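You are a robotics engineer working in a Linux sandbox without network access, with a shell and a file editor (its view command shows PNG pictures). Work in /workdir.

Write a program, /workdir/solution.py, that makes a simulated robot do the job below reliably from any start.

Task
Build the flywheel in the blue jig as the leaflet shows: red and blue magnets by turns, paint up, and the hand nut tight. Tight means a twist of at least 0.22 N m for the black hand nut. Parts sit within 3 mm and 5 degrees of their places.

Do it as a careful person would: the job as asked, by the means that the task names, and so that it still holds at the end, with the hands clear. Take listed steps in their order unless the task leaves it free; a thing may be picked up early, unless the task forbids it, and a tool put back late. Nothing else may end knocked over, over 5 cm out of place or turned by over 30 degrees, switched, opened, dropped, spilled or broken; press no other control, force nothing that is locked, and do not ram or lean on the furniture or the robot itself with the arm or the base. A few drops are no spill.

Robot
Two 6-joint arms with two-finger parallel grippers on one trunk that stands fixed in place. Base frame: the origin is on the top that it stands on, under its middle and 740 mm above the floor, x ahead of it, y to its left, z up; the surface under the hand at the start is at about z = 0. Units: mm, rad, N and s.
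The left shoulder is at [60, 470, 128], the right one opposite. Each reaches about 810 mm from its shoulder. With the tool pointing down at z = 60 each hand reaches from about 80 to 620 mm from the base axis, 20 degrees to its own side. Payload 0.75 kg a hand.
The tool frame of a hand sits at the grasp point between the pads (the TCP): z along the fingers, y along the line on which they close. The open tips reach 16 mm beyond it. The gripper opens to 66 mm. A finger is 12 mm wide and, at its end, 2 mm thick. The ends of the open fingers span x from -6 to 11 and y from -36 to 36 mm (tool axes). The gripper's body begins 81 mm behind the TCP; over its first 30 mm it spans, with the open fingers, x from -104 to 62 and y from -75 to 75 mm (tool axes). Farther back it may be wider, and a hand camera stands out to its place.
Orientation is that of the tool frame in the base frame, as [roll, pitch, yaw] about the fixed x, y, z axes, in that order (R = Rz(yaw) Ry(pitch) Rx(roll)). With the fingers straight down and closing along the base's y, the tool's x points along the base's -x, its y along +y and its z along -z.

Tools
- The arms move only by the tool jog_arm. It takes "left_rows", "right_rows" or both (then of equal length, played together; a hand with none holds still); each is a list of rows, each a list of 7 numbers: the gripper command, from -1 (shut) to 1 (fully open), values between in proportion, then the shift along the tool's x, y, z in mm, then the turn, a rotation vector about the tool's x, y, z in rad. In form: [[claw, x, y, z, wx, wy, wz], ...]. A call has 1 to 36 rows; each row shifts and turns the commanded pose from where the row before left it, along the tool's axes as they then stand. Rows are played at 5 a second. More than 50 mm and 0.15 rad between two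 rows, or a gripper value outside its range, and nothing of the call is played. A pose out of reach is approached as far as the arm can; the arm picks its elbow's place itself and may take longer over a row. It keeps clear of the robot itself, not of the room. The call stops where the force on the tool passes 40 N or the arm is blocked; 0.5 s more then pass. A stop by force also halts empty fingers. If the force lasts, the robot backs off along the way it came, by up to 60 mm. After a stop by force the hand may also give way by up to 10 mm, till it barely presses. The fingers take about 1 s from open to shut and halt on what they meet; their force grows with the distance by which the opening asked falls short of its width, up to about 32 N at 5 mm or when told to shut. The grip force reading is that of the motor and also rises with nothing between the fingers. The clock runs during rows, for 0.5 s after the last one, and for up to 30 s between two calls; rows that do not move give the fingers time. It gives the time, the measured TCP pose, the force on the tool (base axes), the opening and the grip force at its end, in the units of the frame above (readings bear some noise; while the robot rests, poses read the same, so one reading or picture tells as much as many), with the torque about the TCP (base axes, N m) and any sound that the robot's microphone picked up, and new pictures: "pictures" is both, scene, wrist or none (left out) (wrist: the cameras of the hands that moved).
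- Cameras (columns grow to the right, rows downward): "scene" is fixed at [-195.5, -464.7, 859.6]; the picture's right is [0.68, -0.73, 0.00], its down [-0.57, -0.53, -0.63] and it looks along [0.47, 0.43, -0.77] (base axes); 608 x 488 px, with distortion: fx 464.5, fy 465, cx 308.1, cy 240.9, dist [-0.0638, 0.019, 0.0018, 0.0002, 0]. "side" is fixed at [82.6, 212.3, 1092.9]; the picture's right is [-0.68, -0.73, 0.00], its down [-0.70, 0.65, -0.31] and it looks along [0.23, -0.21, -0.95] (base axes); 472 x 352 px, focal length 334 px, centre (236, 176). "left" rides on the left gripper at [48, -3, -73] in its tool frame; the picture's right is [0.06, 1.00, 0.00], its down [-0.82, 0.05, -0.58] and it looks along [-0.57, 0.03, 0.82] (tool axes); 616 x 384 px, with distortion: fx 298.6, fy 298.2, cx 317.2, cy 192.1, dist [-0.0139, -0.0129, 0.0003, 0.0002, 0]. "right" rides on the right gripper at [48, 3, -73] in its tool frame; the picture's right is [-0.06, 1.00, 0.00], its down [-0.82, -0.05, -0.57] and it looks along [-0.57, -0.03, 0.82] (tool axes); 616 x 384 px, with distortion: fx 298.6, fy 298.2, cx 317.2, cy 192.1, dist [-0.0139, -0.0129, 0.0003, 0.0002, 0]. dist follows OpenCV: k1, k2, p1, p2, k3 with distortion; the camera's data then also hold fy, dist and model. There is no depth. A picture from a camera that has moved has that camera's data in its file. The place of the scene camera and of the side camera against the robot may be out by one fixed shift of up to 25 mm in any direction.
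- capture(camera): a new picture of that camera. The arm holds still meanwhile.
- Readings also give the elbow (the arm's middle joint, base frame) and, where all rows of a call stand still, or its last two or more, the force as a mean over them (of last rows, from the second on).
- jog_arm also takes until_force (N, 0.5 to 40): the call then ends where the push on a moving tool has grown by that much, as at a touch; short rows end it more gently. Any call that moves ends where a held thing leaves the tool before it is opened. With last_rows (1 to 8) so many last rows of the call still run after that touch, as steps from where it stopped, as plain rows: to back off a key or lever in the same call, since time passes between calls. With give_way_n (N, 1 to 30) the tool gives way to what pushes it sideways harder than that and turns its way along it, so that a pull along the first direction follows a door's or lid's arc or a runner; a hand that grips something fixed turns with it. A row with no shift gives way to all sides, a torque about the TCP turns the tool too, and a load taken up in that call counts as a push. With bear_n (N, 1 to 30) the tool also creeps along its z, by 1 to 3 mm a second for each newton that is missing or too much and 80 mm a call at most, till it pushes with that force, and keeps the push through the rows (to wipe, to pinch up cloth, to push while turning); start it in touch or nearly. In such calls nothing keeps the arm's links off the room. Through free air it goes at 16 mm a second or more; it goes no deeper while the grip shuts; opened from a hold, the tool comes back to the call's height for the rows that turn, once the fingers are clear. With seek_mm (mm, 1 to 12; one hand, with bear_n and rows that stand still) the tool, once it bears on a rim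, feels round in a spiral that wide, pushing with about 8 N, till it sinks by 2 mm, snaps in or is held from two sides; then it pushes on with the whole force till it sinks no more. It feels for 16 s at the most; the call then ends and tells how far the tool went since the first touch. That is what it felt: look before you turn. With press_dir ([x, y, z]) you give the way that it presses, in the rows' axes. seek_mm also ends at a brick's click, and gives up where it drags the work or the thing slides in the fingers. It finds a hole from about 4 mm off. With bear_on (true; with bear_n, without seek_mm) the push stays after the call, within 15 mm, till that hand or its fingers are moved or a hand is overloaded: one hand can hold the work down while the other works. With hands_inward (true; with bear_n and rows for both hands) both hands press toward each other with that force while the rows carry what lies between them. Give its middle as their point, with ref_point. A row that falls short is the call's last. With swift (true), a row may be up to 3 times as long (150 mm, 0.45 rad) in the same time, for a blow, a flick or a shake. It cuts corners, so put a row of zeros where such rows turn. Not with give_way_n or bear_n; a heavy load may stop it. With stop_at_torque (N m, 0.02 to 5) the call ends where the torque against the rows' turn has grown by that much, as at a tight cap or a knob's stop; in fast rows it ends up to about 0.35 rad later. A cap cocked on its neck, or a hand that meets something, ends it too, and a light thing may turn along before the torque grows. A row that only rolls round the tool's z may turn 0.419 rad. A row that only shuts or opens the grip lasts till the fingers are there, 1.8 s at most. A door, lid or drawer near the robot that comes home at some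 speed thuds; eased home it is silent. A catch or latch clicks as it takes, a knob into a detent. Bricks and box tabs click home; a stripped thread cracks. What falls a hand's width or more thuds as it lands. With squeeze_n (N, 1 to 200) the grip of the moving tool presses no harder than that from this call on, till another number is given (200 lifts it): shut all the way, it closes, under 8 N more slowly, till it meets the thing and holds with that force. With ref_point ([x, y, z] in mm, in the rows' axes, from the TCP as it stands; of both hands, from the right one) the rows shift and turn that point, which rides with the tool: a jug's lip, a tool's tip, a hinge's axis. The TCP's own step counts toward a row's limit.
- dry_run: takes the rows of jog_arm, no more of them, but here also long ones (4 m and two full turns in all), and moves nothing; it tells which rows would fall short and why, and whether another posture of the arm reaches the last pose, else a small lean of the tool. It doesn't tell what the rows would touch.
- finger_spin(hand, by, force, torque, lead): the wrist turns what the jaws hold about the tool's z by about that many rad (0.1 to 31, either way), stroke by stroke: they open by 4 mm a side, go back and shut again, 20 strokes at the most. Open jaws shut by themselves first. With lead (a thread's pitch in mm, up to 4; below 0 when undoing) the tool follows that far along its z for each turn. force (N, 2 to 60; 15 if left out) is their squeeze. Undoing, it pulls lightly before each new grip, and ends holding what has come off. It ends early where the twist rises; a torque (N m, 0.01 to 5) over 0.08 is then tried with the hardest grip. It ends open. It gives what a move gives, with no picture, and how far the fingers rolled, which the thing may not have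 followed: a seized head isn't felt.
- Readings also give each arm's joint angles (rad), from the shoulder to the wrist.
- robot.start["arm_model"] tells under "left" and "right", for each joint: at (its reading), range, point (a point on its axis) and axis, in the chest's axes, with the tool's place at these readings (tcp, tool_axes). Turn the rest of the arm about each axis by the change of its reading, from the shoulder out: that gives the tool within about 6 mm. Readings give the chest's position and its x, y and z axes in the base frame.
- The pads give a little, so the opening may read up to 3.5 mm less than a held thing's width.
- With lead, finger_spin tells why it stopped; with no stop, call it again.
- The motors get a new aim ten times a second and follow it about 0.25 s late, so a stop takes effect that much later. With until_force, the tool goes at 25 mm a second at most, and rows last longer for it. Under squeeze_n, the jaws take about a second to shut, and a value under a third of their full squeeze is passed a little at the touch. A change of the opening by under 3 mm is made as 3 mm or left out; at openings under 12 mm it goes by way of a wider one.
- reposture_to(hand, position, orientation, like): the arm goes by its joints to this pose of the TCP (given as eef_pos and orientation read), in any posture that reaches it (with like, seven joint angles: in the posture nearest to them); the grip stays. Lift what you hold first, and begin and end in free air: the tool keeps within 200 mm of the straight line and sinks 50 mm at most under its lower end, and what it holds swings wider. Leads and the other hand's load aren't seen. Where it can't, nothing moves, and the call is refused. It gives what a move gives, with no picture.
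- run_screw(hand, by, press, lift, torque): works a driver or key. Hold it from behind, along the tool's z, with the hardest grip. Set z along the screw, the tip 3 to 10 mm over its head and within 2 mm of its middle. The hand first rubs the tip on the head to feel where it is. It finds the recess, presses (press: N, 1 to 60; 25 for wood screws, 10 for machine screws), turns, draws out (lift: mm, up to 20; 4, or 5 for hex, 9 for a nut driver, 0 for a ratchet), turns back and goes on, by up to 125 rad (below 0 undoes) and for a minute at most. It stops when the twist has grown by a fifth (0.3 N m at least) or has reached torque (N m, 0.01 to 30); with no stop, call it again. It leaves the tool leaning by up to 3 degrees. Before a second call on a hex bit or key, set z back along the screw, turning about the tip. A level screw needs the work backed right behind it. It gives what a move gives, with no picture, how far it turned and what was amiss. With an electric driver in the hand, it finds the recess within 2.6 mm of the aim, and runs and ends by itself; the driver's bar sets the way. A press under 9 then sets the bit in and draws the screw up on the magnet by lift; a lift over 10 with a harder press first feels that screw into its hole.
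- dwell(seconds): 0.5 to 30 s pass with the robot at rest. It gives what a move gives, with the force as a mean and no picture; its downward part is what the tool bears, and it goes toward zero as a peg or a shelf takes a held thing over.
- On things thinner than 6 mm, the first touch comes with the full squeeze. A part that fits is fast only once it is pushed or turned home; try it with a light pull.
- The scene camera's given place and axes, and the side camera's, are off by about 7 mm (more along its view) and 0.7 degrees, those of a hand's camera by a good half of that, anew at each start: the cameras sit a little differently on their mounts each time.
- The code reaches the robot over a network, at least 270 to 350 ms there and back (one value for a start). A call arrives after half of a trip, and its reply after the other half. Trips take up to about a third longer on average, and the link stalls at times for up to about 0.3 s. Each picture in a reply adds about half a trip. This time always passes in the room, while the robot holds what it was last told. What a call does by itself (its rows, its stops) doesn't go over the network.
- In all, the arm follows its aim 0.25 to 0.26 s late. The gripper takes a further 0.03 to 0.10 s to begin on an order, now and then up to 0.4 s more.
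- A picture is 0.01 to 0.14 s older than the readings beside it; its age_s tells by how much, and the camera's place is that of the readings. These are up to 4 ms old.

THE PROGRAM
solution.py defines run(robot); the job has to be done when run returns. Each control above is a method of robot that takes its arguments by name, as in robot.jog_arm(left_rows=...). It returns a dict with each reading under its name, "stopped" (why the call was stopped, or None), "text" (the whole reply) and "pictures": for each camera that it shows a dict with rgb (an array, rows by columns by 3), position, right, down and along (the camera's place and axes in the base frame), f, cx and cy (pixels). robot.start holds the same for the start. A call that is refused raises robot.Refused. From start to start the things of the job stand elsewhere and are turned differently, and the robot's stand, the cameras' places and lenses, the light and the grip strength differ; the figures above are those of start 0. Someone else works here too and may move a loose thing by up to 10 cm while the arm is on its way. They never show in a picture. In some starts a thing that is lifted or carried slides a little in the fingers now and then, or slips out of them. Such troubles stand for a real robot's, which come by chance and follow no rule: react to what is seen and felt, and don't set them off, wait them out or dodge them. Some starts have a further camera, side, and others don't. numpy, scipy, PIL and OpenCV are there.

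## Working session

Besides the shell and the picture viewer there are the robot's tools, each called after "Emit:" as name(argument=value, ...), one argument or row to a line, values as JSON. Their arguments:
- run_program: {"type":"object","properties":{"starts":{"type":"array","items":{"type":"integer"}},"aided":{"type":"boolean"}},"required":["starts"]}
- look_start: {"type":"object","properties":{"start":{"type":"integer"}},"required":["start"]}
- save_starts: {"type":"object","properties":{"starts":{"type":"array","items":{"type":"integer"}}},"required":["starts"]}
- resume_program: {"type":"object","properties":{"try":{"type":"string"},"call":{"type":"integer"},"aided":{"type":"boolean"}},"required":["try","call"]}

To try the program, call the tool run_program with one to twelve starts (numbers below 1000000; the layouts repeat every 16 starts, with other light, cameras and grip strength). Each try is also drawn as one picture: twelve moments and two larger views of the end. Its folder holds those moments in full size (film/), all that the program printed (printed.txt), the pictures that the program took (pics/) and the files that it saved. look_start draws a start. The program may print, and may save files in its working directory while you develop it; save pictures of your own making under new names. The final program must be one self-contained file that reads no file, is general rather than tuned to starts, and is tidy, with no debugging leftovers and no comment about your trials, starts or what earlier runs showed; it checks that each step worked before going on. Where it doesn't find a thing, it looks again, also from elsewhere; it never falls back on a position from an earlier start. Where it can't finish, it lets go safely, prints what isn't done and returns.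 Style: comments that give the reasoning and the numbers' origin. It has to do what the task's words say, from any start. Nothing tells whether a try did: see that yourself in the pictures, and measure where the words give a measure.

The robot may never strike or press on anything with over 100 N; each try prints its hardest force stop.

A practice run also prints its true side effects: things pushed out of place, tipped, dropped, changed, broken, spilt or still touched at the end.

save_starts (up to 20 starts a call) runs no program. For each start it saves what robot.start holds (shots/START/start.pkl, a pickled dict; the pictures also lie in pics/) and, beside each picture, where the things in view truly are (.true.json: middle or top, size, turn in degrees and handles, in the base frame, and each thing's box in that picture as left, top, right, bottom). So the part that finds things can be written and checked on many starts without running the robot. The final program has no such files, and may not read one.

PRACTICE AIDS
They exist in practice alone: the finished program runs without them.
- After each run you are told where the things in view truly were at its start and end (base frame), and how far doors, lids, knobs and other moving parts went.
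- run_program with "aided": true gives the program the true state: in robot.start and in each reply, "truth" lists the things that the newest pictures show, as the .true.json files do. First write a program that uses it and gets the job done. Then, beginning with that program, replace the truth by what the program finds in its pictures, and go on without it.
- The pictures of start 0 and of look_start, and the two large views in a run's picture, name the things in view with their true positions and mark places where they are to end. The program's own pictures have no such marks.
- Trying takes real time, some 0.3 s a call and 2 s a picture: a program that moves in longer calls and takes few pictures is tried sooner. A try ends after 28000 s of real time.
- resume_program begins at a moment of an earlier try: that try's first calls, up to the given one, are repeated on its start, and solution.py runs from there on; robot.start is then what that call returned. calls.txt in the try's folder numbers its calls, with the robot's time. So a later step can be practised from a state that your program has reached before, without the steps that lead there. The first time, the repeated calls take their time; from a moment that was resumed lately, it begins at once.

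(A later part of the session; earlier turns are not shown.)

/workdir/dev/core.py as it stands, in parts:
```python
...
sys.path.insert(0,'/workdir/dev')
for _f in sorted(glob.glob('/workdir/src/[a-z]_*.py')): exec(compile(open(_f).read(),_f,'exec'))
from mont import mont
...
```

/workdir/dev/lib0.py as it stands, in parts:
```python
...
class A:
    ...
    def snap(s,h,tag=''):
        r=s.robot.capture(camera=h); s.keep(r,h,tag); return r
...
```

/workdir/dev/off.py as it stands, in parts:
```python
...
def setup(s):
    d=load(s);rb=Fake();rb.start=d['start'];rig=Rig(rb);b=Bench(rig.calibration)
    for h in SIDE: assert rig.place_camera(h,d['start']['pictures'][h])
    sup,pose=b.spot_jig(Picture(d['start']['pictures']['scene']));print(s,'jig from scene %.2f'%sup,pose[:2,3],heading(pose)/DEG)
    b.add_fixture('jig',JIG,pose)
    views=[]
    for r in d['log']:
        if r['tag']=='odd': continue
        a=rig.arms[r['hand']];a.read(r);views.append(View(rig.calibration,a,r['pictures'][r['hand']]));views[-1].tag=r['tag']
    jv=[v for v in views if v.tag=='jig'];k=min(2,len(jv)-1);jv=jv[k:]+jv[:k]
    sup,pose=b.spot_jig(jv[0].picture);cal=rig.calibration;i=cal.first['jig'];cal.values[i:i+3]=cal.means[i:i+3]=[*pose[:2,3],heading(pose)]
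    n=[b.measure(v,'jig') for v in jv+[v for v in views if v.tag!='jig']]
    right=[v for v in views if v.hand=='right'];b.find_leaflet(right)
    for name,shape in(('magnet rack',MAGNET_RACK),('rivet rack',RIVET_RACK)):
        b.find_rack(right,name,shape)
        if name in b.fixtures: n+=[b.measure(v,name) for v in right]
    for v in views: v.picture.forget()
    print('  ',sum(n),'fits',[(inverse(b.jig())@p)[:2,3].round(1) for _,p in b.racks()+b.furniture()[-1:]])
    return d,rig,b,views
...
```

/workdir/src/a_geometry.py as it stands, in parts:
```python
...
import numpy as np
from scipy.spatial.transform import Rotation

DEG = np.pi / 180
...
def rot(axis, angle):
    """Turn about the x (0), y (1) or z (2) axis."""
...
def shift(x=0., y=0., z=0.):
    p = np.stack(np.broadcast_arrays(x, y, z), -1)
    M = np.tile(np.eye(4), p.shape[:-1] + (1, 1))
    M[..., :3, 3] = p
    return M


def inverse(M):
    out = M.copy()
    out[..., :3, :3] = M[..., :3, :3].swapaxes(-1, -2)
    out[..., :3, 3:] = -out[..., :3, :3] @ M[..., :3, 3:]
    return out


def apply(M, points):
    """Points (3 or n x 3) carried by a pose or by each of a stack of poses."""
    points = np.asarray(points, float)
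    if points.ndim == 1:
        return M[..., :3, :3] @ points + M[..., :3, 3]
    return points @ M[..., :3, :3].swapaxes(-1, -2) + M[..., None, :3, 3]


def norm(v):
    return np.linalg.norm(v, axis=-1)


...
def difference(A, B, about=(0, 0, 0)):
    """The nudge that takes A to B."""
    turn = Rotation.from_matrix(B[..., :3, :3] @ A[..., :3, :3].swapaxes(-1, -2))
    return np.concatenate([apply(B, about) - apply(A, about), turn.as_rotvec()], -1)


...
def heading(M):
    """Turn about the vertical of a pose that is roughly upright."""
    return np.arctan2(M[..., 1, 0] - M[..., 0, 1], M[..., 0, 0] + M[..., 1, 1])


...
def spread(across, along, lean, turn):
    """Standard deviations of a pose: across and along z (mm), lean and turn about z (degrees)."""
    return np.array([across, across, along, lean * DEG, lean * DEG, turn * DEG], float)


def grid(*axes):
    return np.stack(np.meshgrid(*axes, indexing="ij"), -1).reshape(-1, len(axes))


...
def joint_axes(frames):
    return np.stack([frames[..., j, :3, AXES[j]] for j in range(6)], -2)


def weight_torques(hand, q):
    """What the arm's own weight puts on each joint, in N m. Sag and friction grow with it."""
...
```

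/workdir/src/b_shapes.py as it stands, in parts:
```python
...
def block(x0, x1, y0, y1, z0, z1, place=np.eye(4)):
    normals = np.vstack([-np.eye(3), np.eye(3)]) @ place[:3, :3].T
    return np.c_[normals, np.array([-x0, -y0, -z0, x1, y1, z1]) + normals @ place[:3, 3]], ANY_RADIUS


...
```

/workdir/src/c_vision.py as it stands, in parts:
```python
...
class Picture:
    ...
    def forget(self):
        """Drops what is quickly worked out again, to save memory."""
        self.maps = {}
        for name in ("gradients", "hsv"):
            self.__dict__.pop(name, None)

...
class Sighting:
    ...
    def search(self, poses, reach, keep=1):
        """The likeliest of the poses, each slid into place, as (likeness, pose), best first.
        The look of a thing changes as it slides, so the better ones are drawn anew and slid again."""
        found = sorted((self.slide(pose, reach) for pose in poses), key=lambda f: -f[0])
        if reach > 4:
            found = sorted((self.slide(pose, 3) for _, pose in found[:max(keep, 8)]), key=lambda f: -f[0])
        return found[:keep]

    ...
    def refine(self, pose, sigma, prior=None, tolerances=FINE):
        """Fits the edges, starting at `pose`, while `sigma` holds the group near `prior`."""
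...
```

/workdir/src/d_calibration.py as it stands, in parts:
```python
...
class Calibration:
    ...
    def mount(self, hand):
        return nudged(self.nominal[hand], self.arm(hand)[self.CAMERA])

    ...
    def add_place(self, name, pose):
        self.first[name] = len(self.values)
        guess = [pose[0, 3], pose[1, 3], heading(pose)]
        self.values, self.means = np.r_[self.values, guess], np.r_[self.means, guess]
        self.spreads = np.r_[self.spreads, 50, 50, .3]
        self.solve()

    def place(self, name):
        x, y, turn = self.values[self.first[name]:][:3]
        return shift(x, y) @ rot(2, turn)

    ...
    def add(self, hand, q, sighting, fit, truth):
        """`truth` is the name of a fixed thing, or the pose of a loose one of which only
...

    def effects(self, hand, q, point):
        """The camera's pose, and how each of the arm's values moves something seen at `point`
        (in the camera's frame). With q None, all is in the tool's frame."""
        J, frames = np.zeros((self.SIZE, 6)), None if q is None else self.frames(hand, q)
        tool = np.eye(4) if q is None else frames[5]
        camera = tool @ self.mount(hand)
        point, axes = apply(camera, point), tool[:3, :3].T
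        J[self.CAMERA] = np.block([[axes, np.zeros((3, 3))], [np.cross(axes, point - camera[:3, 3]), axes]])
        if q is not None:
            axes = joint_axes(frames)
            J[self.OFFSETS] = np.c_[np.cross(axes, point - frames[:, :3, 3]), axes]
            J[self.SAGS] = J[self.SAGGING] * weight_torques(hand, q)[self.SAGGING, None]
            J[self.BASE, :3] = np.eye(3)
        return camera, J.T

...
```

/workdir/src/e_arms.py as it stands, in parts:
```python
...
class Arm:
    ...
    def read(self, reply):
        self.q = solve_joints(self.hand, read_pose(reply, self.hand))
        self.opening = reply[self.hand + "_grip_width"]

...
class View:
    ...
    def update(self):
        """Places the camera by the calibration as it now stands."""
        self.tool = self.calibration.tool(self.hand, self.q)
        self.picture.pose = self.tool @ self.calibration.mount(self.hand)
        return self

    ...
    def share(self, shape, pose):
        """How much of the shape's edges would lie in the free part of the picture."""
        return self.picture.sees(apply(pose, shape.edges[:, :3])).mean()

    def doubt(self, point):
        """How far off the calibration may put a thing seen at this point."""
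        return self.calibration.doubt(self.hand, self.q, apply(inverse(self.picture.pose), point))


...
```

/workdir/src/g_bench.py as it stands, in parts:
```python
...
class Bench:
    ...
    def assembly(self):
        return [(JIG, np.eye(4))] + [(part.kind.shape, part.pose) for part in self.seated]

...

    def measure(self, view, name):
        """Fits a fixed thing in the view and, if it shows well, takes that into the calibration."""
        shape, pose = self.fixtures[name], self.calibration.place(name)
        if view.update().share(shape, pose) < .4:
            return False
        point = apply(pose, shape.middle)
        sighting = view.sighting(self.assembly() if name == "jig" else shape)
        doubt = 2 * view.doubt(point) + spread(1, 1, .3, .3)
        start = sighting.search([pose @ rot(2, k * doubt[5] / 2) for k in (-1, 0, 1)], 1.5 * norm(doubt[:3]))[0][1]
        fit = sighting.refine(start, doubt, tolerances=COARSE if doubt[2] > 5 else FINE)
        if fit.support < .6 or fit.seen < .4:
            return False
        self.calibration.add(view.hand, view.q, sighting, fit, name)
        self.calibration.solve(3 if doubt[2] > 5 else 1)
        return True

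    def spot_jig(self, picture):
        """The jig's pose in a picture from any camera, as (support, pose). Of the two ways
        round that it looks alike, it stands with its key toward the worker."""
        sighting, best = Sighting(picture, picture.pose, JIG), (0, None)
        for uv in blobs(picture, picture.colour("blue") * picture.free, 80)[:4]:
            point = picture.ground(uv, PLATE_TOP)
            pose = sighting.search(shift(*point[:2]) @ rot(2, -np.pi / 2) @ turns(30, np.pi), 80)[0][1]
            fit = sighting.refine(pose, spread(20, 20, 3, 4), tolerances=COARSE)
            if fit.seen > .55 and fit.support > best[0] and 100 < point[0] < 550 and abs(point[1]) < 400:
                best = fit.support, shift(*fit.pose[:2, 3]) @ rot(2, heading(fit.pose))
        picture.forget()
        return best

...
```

```bash
cd /workdir; python3 - <<'E'
import re
def sub(f,a,b):
    s=open(f).read();assert s.count(a)==1,(f,a,s.count(a));open(f,'w').write(s.replace(a,b))
f='src/d_calibration.py'
sub(f,'''    def place(self, name):
''','''    def fix(self, name):
        """Keeps a thing where it now is, so that later fits can't shift the frame that all else is noted in."""
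        i = self.first[name] + np.arange(3)
        self.means[i], self.spreads[i] = self.values[i], (.01, .01, 1e-4)
        self.solve()

    def place(self, name):
''')
s=open(f).read()
a=s.index('    def effects(');
s=s[:a]+'''    def effects(self, hand, q, point, name=None):
        """The camera's pose, and how each value moves something seen at `point` (in the camera's
        frame) against the fixed thing of that name. With q None, all is in the tool's frame."""
        effects = np.zeros((len(self.values), 6))
        J, frames = effects[self.first[hand]:][:self.SIZE], None if q is None else self.frames(hand, q)
        tool = np.eye(4) if q is None else frames[5]
        camera = tool @ self.mount(hand)
        point, axes = apply(camera, point), tool[:3, :3].T
        J[self.CAMERA] = np.block([[axes, np.zeros((3, 3))], [np.cross(axes, point - camera[:3, 3]), axes]])
        if q is not None:
            axes = joint_axes(frames)
            J[self.OFFSETS] = np.c_[np.cross(axes, point - frames[:, :3, 3]), axes]
            J[self.SAGS] = J[self.SAGGING] * weight_torques(hand, q)[self.SAGGING, None]
            J[self.BASE, :3] = np.eye(3)
        if name:
            effects[self.first[name] + np.arange(3), [0, 1, 5]] = -1
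        return camera, effects.T

    def solve(self, rounds=1):
        """Gauss-Newton steps in which records that disagree with the rest count for less."""
        for _ in range(rounds):
            H = np.diag(self.spreads ** -2.)
            g = H @ (self.means - self.values)
            for hand, q, seen, middle, truth, information, aim in self.records:
                name = truth if isinstance(truth, str) else None
                camera, J = self.effects(hand, q, apply(seen, middle), name)
                miss = difference(camera @ seen, self.place(name) if name else truth, middle) - aim
                doubt = J @ self.covariance @ J.T
                surprise = miss @ np.linalg.solve(np.eye(6) + information @ doubt, information @ miss)
                weighted = J.T @ information / (1 + surprise / 20)
                H += weighted @ J
                g += weighted @ miss
            self.covariance = np.linalg.inv(H)
            self.values = self.values + self.covariance @ g

    def doubt(self, hand, q, point, name=None):
        """Standard deviations of the pose of something seen at `point` in the camera's frame."""
        J = self.effects(hand, q, point, name)[1]
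        return np.sqrt(np.diag(J @ self.covariance @ J.T))
'''
s=s.replace('''        self.spreads = np.r_[self.spreads, 50, 50, .3]
        self.solve()
''','''        self.spreads = np.r_[self.spreads, 25, 25, 3 * DEG]
        self.covariance = block_diag(self.covariance, np.diag(self.spreads[-3:] ** 2))
''')
open(f,'w').write(s)
sub('src/a_geometry.py','from scipy.spatial','from scipy.linalg import block_diag\nfrom scipy.spatial')
f='src/e_arms.py'
sub(f,'''    def doubt(self, point):
        """How far off the calibration may put a thing seen at this point."""
        return self.calibration.doubt(self.hand, self.q, apply(inverse(self.picture.pose), point))''','''    def doubt(self, point, name=None):
        """How far off the calibration may put a thing seen at this point."""
        return self.calibration.doubt(self.hand, self.q, apply(inverse(self.picture.pose), point), name)''')
f='src/g_bench.py'
s=open(f).read()
a=s.index('    def measure(');b=s.index('    def spot_jig(')
s=s[:a]+'''    def sight(self, view, name, screens=()):
        """Fits a fixed thing, the jig with all that is in it, where the calibration expects it."""
        shape, pose = self.fixtures[name], self.calibration.place(name)
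        sighting = view.update().sighting(self.assembly() if name == "jig" else shape, screens)
        doubt = 2 * view.doubt(apply(pose, shape.middle), name) + spread(1, .7, .2, .3)
        rough = doubt[2] > 5
        poses = [shift(z=h * doubt[2]) @ pose @ rot(2, a * doubt[5]) for h, a in grid(*[(-.7, 0, .7) if rough else [0]] * 2)]
        fits = [sighting.refine(start, doubt, pose, COARSE if rough else FINE)
                for _, start in sighting.search(poses, 1.3 * norm(doubt[:2 + rough]), keep=2)]
        return sighting, max(fits, key=lambda fit: fit.support)

    def measure(self, view, name):
        """Takes a fixed thing into the calibration if it shows well in the view."""
        if view.update().share(self.fixtures[name], self.calibration.place(name)) < .4:
            return False
        sighting, fit = self.sight(view, name)
        log("  measure", name, view.hand, "%.2f %.2f" % (fit.support, fit.seen))  #DEV
        if fit.support < .6 or fit.seen < .4:
            return False
        self.calibration.add(view.hand, view.q, sighting, fit, name)
        self.calibration.solve(2)
        return True

'''+s[b:]
open(f,'w').write(s)
E
cd dev; python3 - <<'E'
s=open('core.py').read()
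s=s.replace("for _f in sorted","def log(*a,**k): pass\ndef snap(*a,**k): pass\nfor _f in sorted")
open('core.py','w').write(s)
s=open('off.py').read()
s=s.replace("    sup,pose=b.spot_jig(jv[0].picture);cal=rig.calibration;i=cal.first['jig'];cal.values[i:i+3]=cal.means[i:i+3]=[*pose[:2,3],heading(pose)]\n","")
s=s.replace("    for v in views: v.picture.forget()\n","    rig.calibration.fix('jig')\n    for v in views: v.picture.forget()\n")
open('off.py','w').write(s)
E
export OMP_NUM_THREADS=1 OPENBLAS_NUM_THREADS=1; (python3 off.py 0 1 2 3 4 5 6 7 > /tmp/o1 2>&1 & python3 off.py 8 9 10 11 12 13 14 15 > /tmp/o2 2>&1; wait); cat /tmp/o1 /tmp/o2
```

```text
0 jig from scene 0.93 [329.81  -5.46] -0.6142116945830186
   18 fits [array([  10.2, -190. ]), array([  25.5, -334.7]), array([242.5,  -4.3])]
    cup 0.58 ;    cage 0.55 ;    bar 0.73? ;    red magnet 0.76 0.70 0.63 0.56 ;    blue magnet 0.71 0.71 0.71 0.55 ;    hub 0.70 0.28!(134,-499) 0.26!(392,-204) 0.25!(132,439) ;    nut 0.55? ;    liner 0.50!(590,117) 0.43!(573,75) 0.35!(571,191) 0.30!(303,-337) MISSED [([542.0, 367.0, 8.0], 0)];    rivet 0.71 0.70 0.62 0.61 0.59 0.58 0.51!(125,-34) 0.50!(552,72) 0.44!(124,-55) ;
   time 3.1 22.2
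1 jig from scene 0.89 [ 267.04 -143.26] 0.09541885969475099
   14 fits [array([  10.1, -189.7]), array([  25. , -334.5]), array([222.2, -64.9])]
    cup 0.56 0.27!(202,-23) ;    cage 0.46 ;    bar 0.66? ;    red magnet 0.69 0.64 0.63 0.58 ;    blue magnet 0.71!(347,-372) 0.68 0.67 0.26 ;    hub 0.69 0.26!(480,101) 0.25!(523,-132) 0.25!(348,-309) ;    nut 0.51? ;    liner 0.68? 0.48? 0.43? 0.42? ;    rivet 0.65 0.63 0.62 0.62 0.59 0.59 0.53 0.52!(347,215) 0.50!(488,-139) ;
   time 3.2 23.6
2 jig from scene 0.84 [ 303.88 -184.56] -0.10903272462105656
   21 fits [array([   9.9, -189.4]), array([  25. , -334.1]), array([222.7,  -1.1])]
    cup 0.49 ;    cage 0.46!(235,176) MISSED [([250.0, 187.0, 13.0], 0)];    bar 0.54? ;    red magnet 0.66 0.63 0.61 0.54 ;    blue magnet 0.69 0.68!(407,-460) 0.52 0.48 ;    hub 0.64 0.25!(422,-3) 0.24!(232,-363) 0.24!(454,-1) ;    nut 0.46? ;    liner 0.71? 0.39? 0.32? 0.30? ;    rivet 0.65 0.61 0.59 0.56 0.55!(236,-427) 0.53 0.51!(290,135) 0.50 0.48!(297,175) ;
   time 3.3 28.6
3 jig from scene 0.92 [223.79  31.9 ] 0.5820117151698097
   17 fits [array([  10.5, -190. ]), array([  26.1, -335. ]), array([224.2,  21.6])]
    cup 0.57 ;    cage 0.46 ;    bar 0.59? ;    red magnet 0.69 0.64 0.62 0.58 ;    blue magnet 0.65 0.65 0.64 0.35!(107,-185) MISSED [([123.0, -183.0, 4.0], 90)];    hub 0.65 0.23!(284,-203) ;    nut 0.43? ;    liner 0.63? 0.44? 0.25? ;    rivet 0.70 0.58 0.56 0.55!(244,-138) 0.55 0.53 0.47!(492,246) 0.46!(111,-194) 0.45!(289,-194) MISSED [([571.0, -220.0, 11.0], 0)];
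   time 3.9 23.6
4 jig from scene 0.88 [298.67  14.32] 0.416492566328028
   20 fits [array([  10. , -189.9]), array([  25.4, -334.8]), array([214.4, -13.2])]
    cup 0.56 ;    cage 0.48 ;    bar 0.74 ;    red magnet 0.65 0.59 0.54 0.48 ;    blue magnet 0.69 0.67 0.62 0.62 ;    hub 0.66 0.30!(570,19) 0.23!(400,-152) ;    nut 0.47? 0.22? ;    liner 0.54!(578,52) MISSED [([554.0, 323.0, 8.0], 0)];    rivet 0.67 0.55 0.55 0.50 0.48 0.43 0.43!(316,-228) 0.42!(261,-212) 0.39!(525,363) ;
   time 3.8 25.9
5 jig from scene 0.89 [276.64  22.11] -0.7508159409764796
   19 fits [array([   9.8, -190.3]), array([  25.3, -335.1]), array([211.5, -10.1])]
    cup 0.53 ;    cage 0.45 ;    bar 0.69? ;    red magnet 0.70 0.69 0.65 0.62 ;    blue magnet 0.74 0.71 0.59!(408,-221) 0.56 ;    hub 0.73 0.32!(519,52) 0.26!(129,-440) 0.26!(337,-326) ;    nut 0.46? ;    liner 0.49? 0.29? 0.25? 0.25? ;    rivet 0.73 0.69 0.63 0.60 0.54 0.51!(363,-347) 0.50!(362,-127) 0.49!(223,-209) 0.48!(207,-215) MISSED [([384.0, -163.0, 4.0], 80)];
   time 3.2 28.8
6 jig from scene 0.85 [ 321.7  -191.95] 0.387548173610027
   18 fits [array([   9.7, -189.3]), array([  25.1, -334.2]), array([195.8, -19.3])]
    cup 0.56 ;    cage 0.39 ;    bar 0.58 ;    red magnet 0.72 0.66 0.60 0.38 ;    blue magnet 0.66 0.64 0.56 0.54 ;    hub 0.65 0.30!(400,16) 0.25!(398,-411) 0.24!(34,-4) ;    nut 0.50? ;    liner 0.55 0.26!(481,-189) 0.24!(432,-469) 0.23!(460,-525) ;    rivet 0.65 0.62!(467,-489) 0.61 0.58 0.57 0.49!(410,-338) 0.48!(402,-398) 0.48!(588,-466) 0.46!(433,-395) MISSED [([458.0, -477.0, 11.0], 0), ([578.0, -453.0, 11.0], 0)];
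   time 3.4 26.7
7 jig from scene 0.87 [241.98  60.04] 0.922722520920534
   11 fits [array([  10.6, -190.1]), array([  25.8, -335.2]), array([227.5,  10.9])]
    cup 0.54 ;    cage 0.50 ;    bar 0.65? ;    red magnet 0.69 0.62 0.62 0.57 0.26!(331,-22) ;    blue magnet 0.73 0.66 0.38 0.26 0.22!(360,-160) ;    hub 0.59 0.31!(360,300) 0.29!(134,497) 0.26!(571,245) ;    nut 0.45? ;    liner 0.50? 0.42? 0.23? 0.23? ;    rivet 0.69 0.63 0.62 0.61 0.59 0.55!(369,-178) 0.48 0.44!(189,-204) 0.41!(262,-92) ;
   time 2.8 21.5
8 jig from scene 0.85 [301.1  11.5] 0.752448338823465
   21 fits [array([  10.1, -190. ]), array([  25.3, -335.1]), array([226.1,   2.7])]
    cup 0.49 ;    cage 0.49 ;    bar 0.71? ;    red magnet 0.70 0.61 0.61 0.52 ;    blue magnet 0.69 0.67 0.66 0.64!(444,-259) ;    hub 0.71 0.24!(127,-437) 0.24!(445,399) 0.23!(136,-495) ;    nut 0.43? ;    liner 0.67? 0.60? 0.26? ;    rivet 0.65 0.64 0.59 0.58 0.58 0.54 0.50!(415,-230) 0.48!(557,82) 0.45!(249,-126) ;
   time 3.1 25.2
9 jig from scene 0.93 [322.04 -68.82] 0.2370097153583079
   13 fits [array([  10.3, -189.6]), array([236.6,  -7.9])]
    cup 0.36 ;    cage 0.50!(81,197) MISSED [([93.0, 180.0, 13.0], 0)];    bar 0.59? ;    red magnet 0.70!(359,-267) 0.68!(400,-270) 0.66 0.60 MISSED [([351.0, -252.0, 17.0], 0), ([393.0, -252.0, 17.0], 0)];    blue magnet 0.72 0.67 0.66!(317,-320) 0.63!(450,-331) 0.26!(309,-12) 0.25!(329,-9) 0.23!(213,-23) MISSED [([309.0, -308.0, 17.0], 0)];    hub 0.61 0.38!(269,129) 0.34!(561,-266) 0.30!(131,-502) ;    nut 0.55? 0.24? 0.22? ;    liner 0.69? 0.47? 0.40? 0.40? ;    rivet 0.69 0.65 0.62 0.60 0.58!(314,-307) 0.58!(520,-372) 0.56!(278,-408) 0.56!(609,-369) 0.53!(99,135) MISSED [([517.0, -354.0, 11.0], 0), ([606.0, -349.0, 11.0], 0)];
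   time 2.6 26.0
10 jig from scene 0.88 [ 300.25 -100.04] 0.6072059499029436
   19 fits [array([   9.6, -190.1]), array([  25. , -335.2]), array([227.9,  56.1])]
    cup 0.47 ;    cage 0.37!(250,340) 0.34!(196,375) MISSED [([213.0, 346.0, 13.0], 0)];    bar 0.63? ;    red magnet 0.70 0.69 0.63 0.55 0.48!(216,-135) ;    blue magnet 0.75!(395,-307) 0.74 0.72 0.62 0.28!(401,-15) 0.25!(301,-1) 0.25!(324,9) ;    hub 0.72 0.39!(581,-87) 0.33!(413,150) 0.26!(396,-300) ;    nut 0.56? 0.23? ;    liner 0.63? 0.57? 0.43? 0.25? ;    rivet 0.73 0.69 0.65 0.58 0.56 0.56 0.50!(396,-12) 0.48!(407,-403) 0.44!(543,92) ;
   time 3.5 27.7
11 jig from scene 0.70 [334.   -93.24] 0.176320240857778
   20 fits [array([  10. , -189.9]), array([  24.9, -334.8]), array([225. ,   3.8])]
    cup 0.54 ;    cage 0.50 ;    bar 0.64? ;    red magnet 0.68 0.66 0.64 0.60 ;    blue magnet 0.74 0.68 0.54!(495,-326) 0.50 0.27!(298,-2) ;    hub 0.67 0.39!(579,-71) 0.26!(421,61) 0.25!(42,23) ;    nut 0.47? ;    liner 0.73? 0.38? 0.32? 0.30? ;    rivet 0.68 0.64 0.62 0.58 0.58 0.57 0.54 0.49!(395,-241) 0.49!(539,127) ;
   time 3.8 28.4
12 jig from scene 0.88 [334.73 -70.74] -0.31382732978919076
   21 fits [array([   9.9, -189.5]), array([  25.3, -334. ]), array([213.8,  69.4])]
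    cup 0.55 ;    cage 0.44 ;    bar 0.60? ;    red magnet 0.64 0.64 0.61 0.57 ;    blue magnet 0.73 0.69 0.68 0.64 0.24!(248,-14) ;    hub 0.60 0.34!(25,-6) 0.28!(526,270) 0.24!(562,-103) ;    nut 0.48? ;    liner 0.25!(438,-249) MISSED [([529.0, 270.0, 8.0], 0)];    rivet 0.70 0.61 0.60 0.59 0.58!(243,-237) 0.53!(287,-452) 0.51!(308,303) 0.49!(189,-96) 0.47!(353,-298) MISSED [([468.0, -263.0, 11.0], 0), ([159.0, -361.0, 11.0], 0)];
   time 3.6 27.3
13 jig from scene 0.77 [305.92 -44.83] -0.8712420790273365
   20 fits [array([   9.8, -190. ]), array([  24.9, -335. ]), array([233.4,   5.1])]
    cup 0.67 ;    cage 0.60 ;    bar 0.74? ;    red magnet 0.72 0.68 0.65 0.65 ;    blue magnet 0.73 0.67 0.57!(506,-213) 0.30 0.30 ;    hub 0.60 0.29!(561,284) 0.24!(394,-254) 0.23!(385,-377) ;    nut 0.56? ;    liner 0.76? 0.56? 0.27? 0.25? ;    rivet 0.75 0.71 0.62 0.61 0.60 0.59 0.51!(351,-188) 0.44!(392,-193) 0.43!(275,-386) MISSED [([116.0, -253.0, 4.0], 80)];
   time 3.6 25.3
14 jig from scene 0.96 [327.71 -55.15] 0.439343699593292
   18 fits [array([  10. , -189.9]), array([  25.4, -334.5]), array([201.7, -29.4])]
    cup 0.47 ;    cage 0.54 ;    bar 0.59? ;    red magnet 0.66 0.65 0.64 0.62 ;    blue magnet 0.75!(459,-334) 0.67 0.64 0.61 ;    hub 0.71 0.39!(555,-47) 0.38!(554,-16) 0.34!(8,-19) ;    nut 0.49? ;    liner 0.72? 0.53? 0.30? 0.28? ;    rivet 0.68 0.68 0.67 0.65 0.57 0.53!(245,-182) 0.46 0.46 0.45 ;
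   time 3.8 22.2
15 jig from scene 0.91 [260.48  77.02] 0.33744106569335486
   14 fits [array([   9.7, -190.4]), array([  25., -335.]), array([209.3,   7.8])]
    cup 0.51 ;    cage 0.50 ;    bar 0.59? ;    red magnet 0.72 0.72 0.56 0.50 ;    blue magnet 0.73 0.64 0.63 0.51 ;    hub 0.64 0.36!(326,287) 0.22!(351,-159) ;    nut 0.40? ;    liner 0.79 0.28!(234,-223) 0.24!(394,-271) 0.24!(251,-65) ;    rivet 0.75 0.71 0.70 0.63 0.54 0.53 0.50!(201,-54) 0.50!(342,-146) 0.48!(199,-83) ;
   time 3.1 21.1
```

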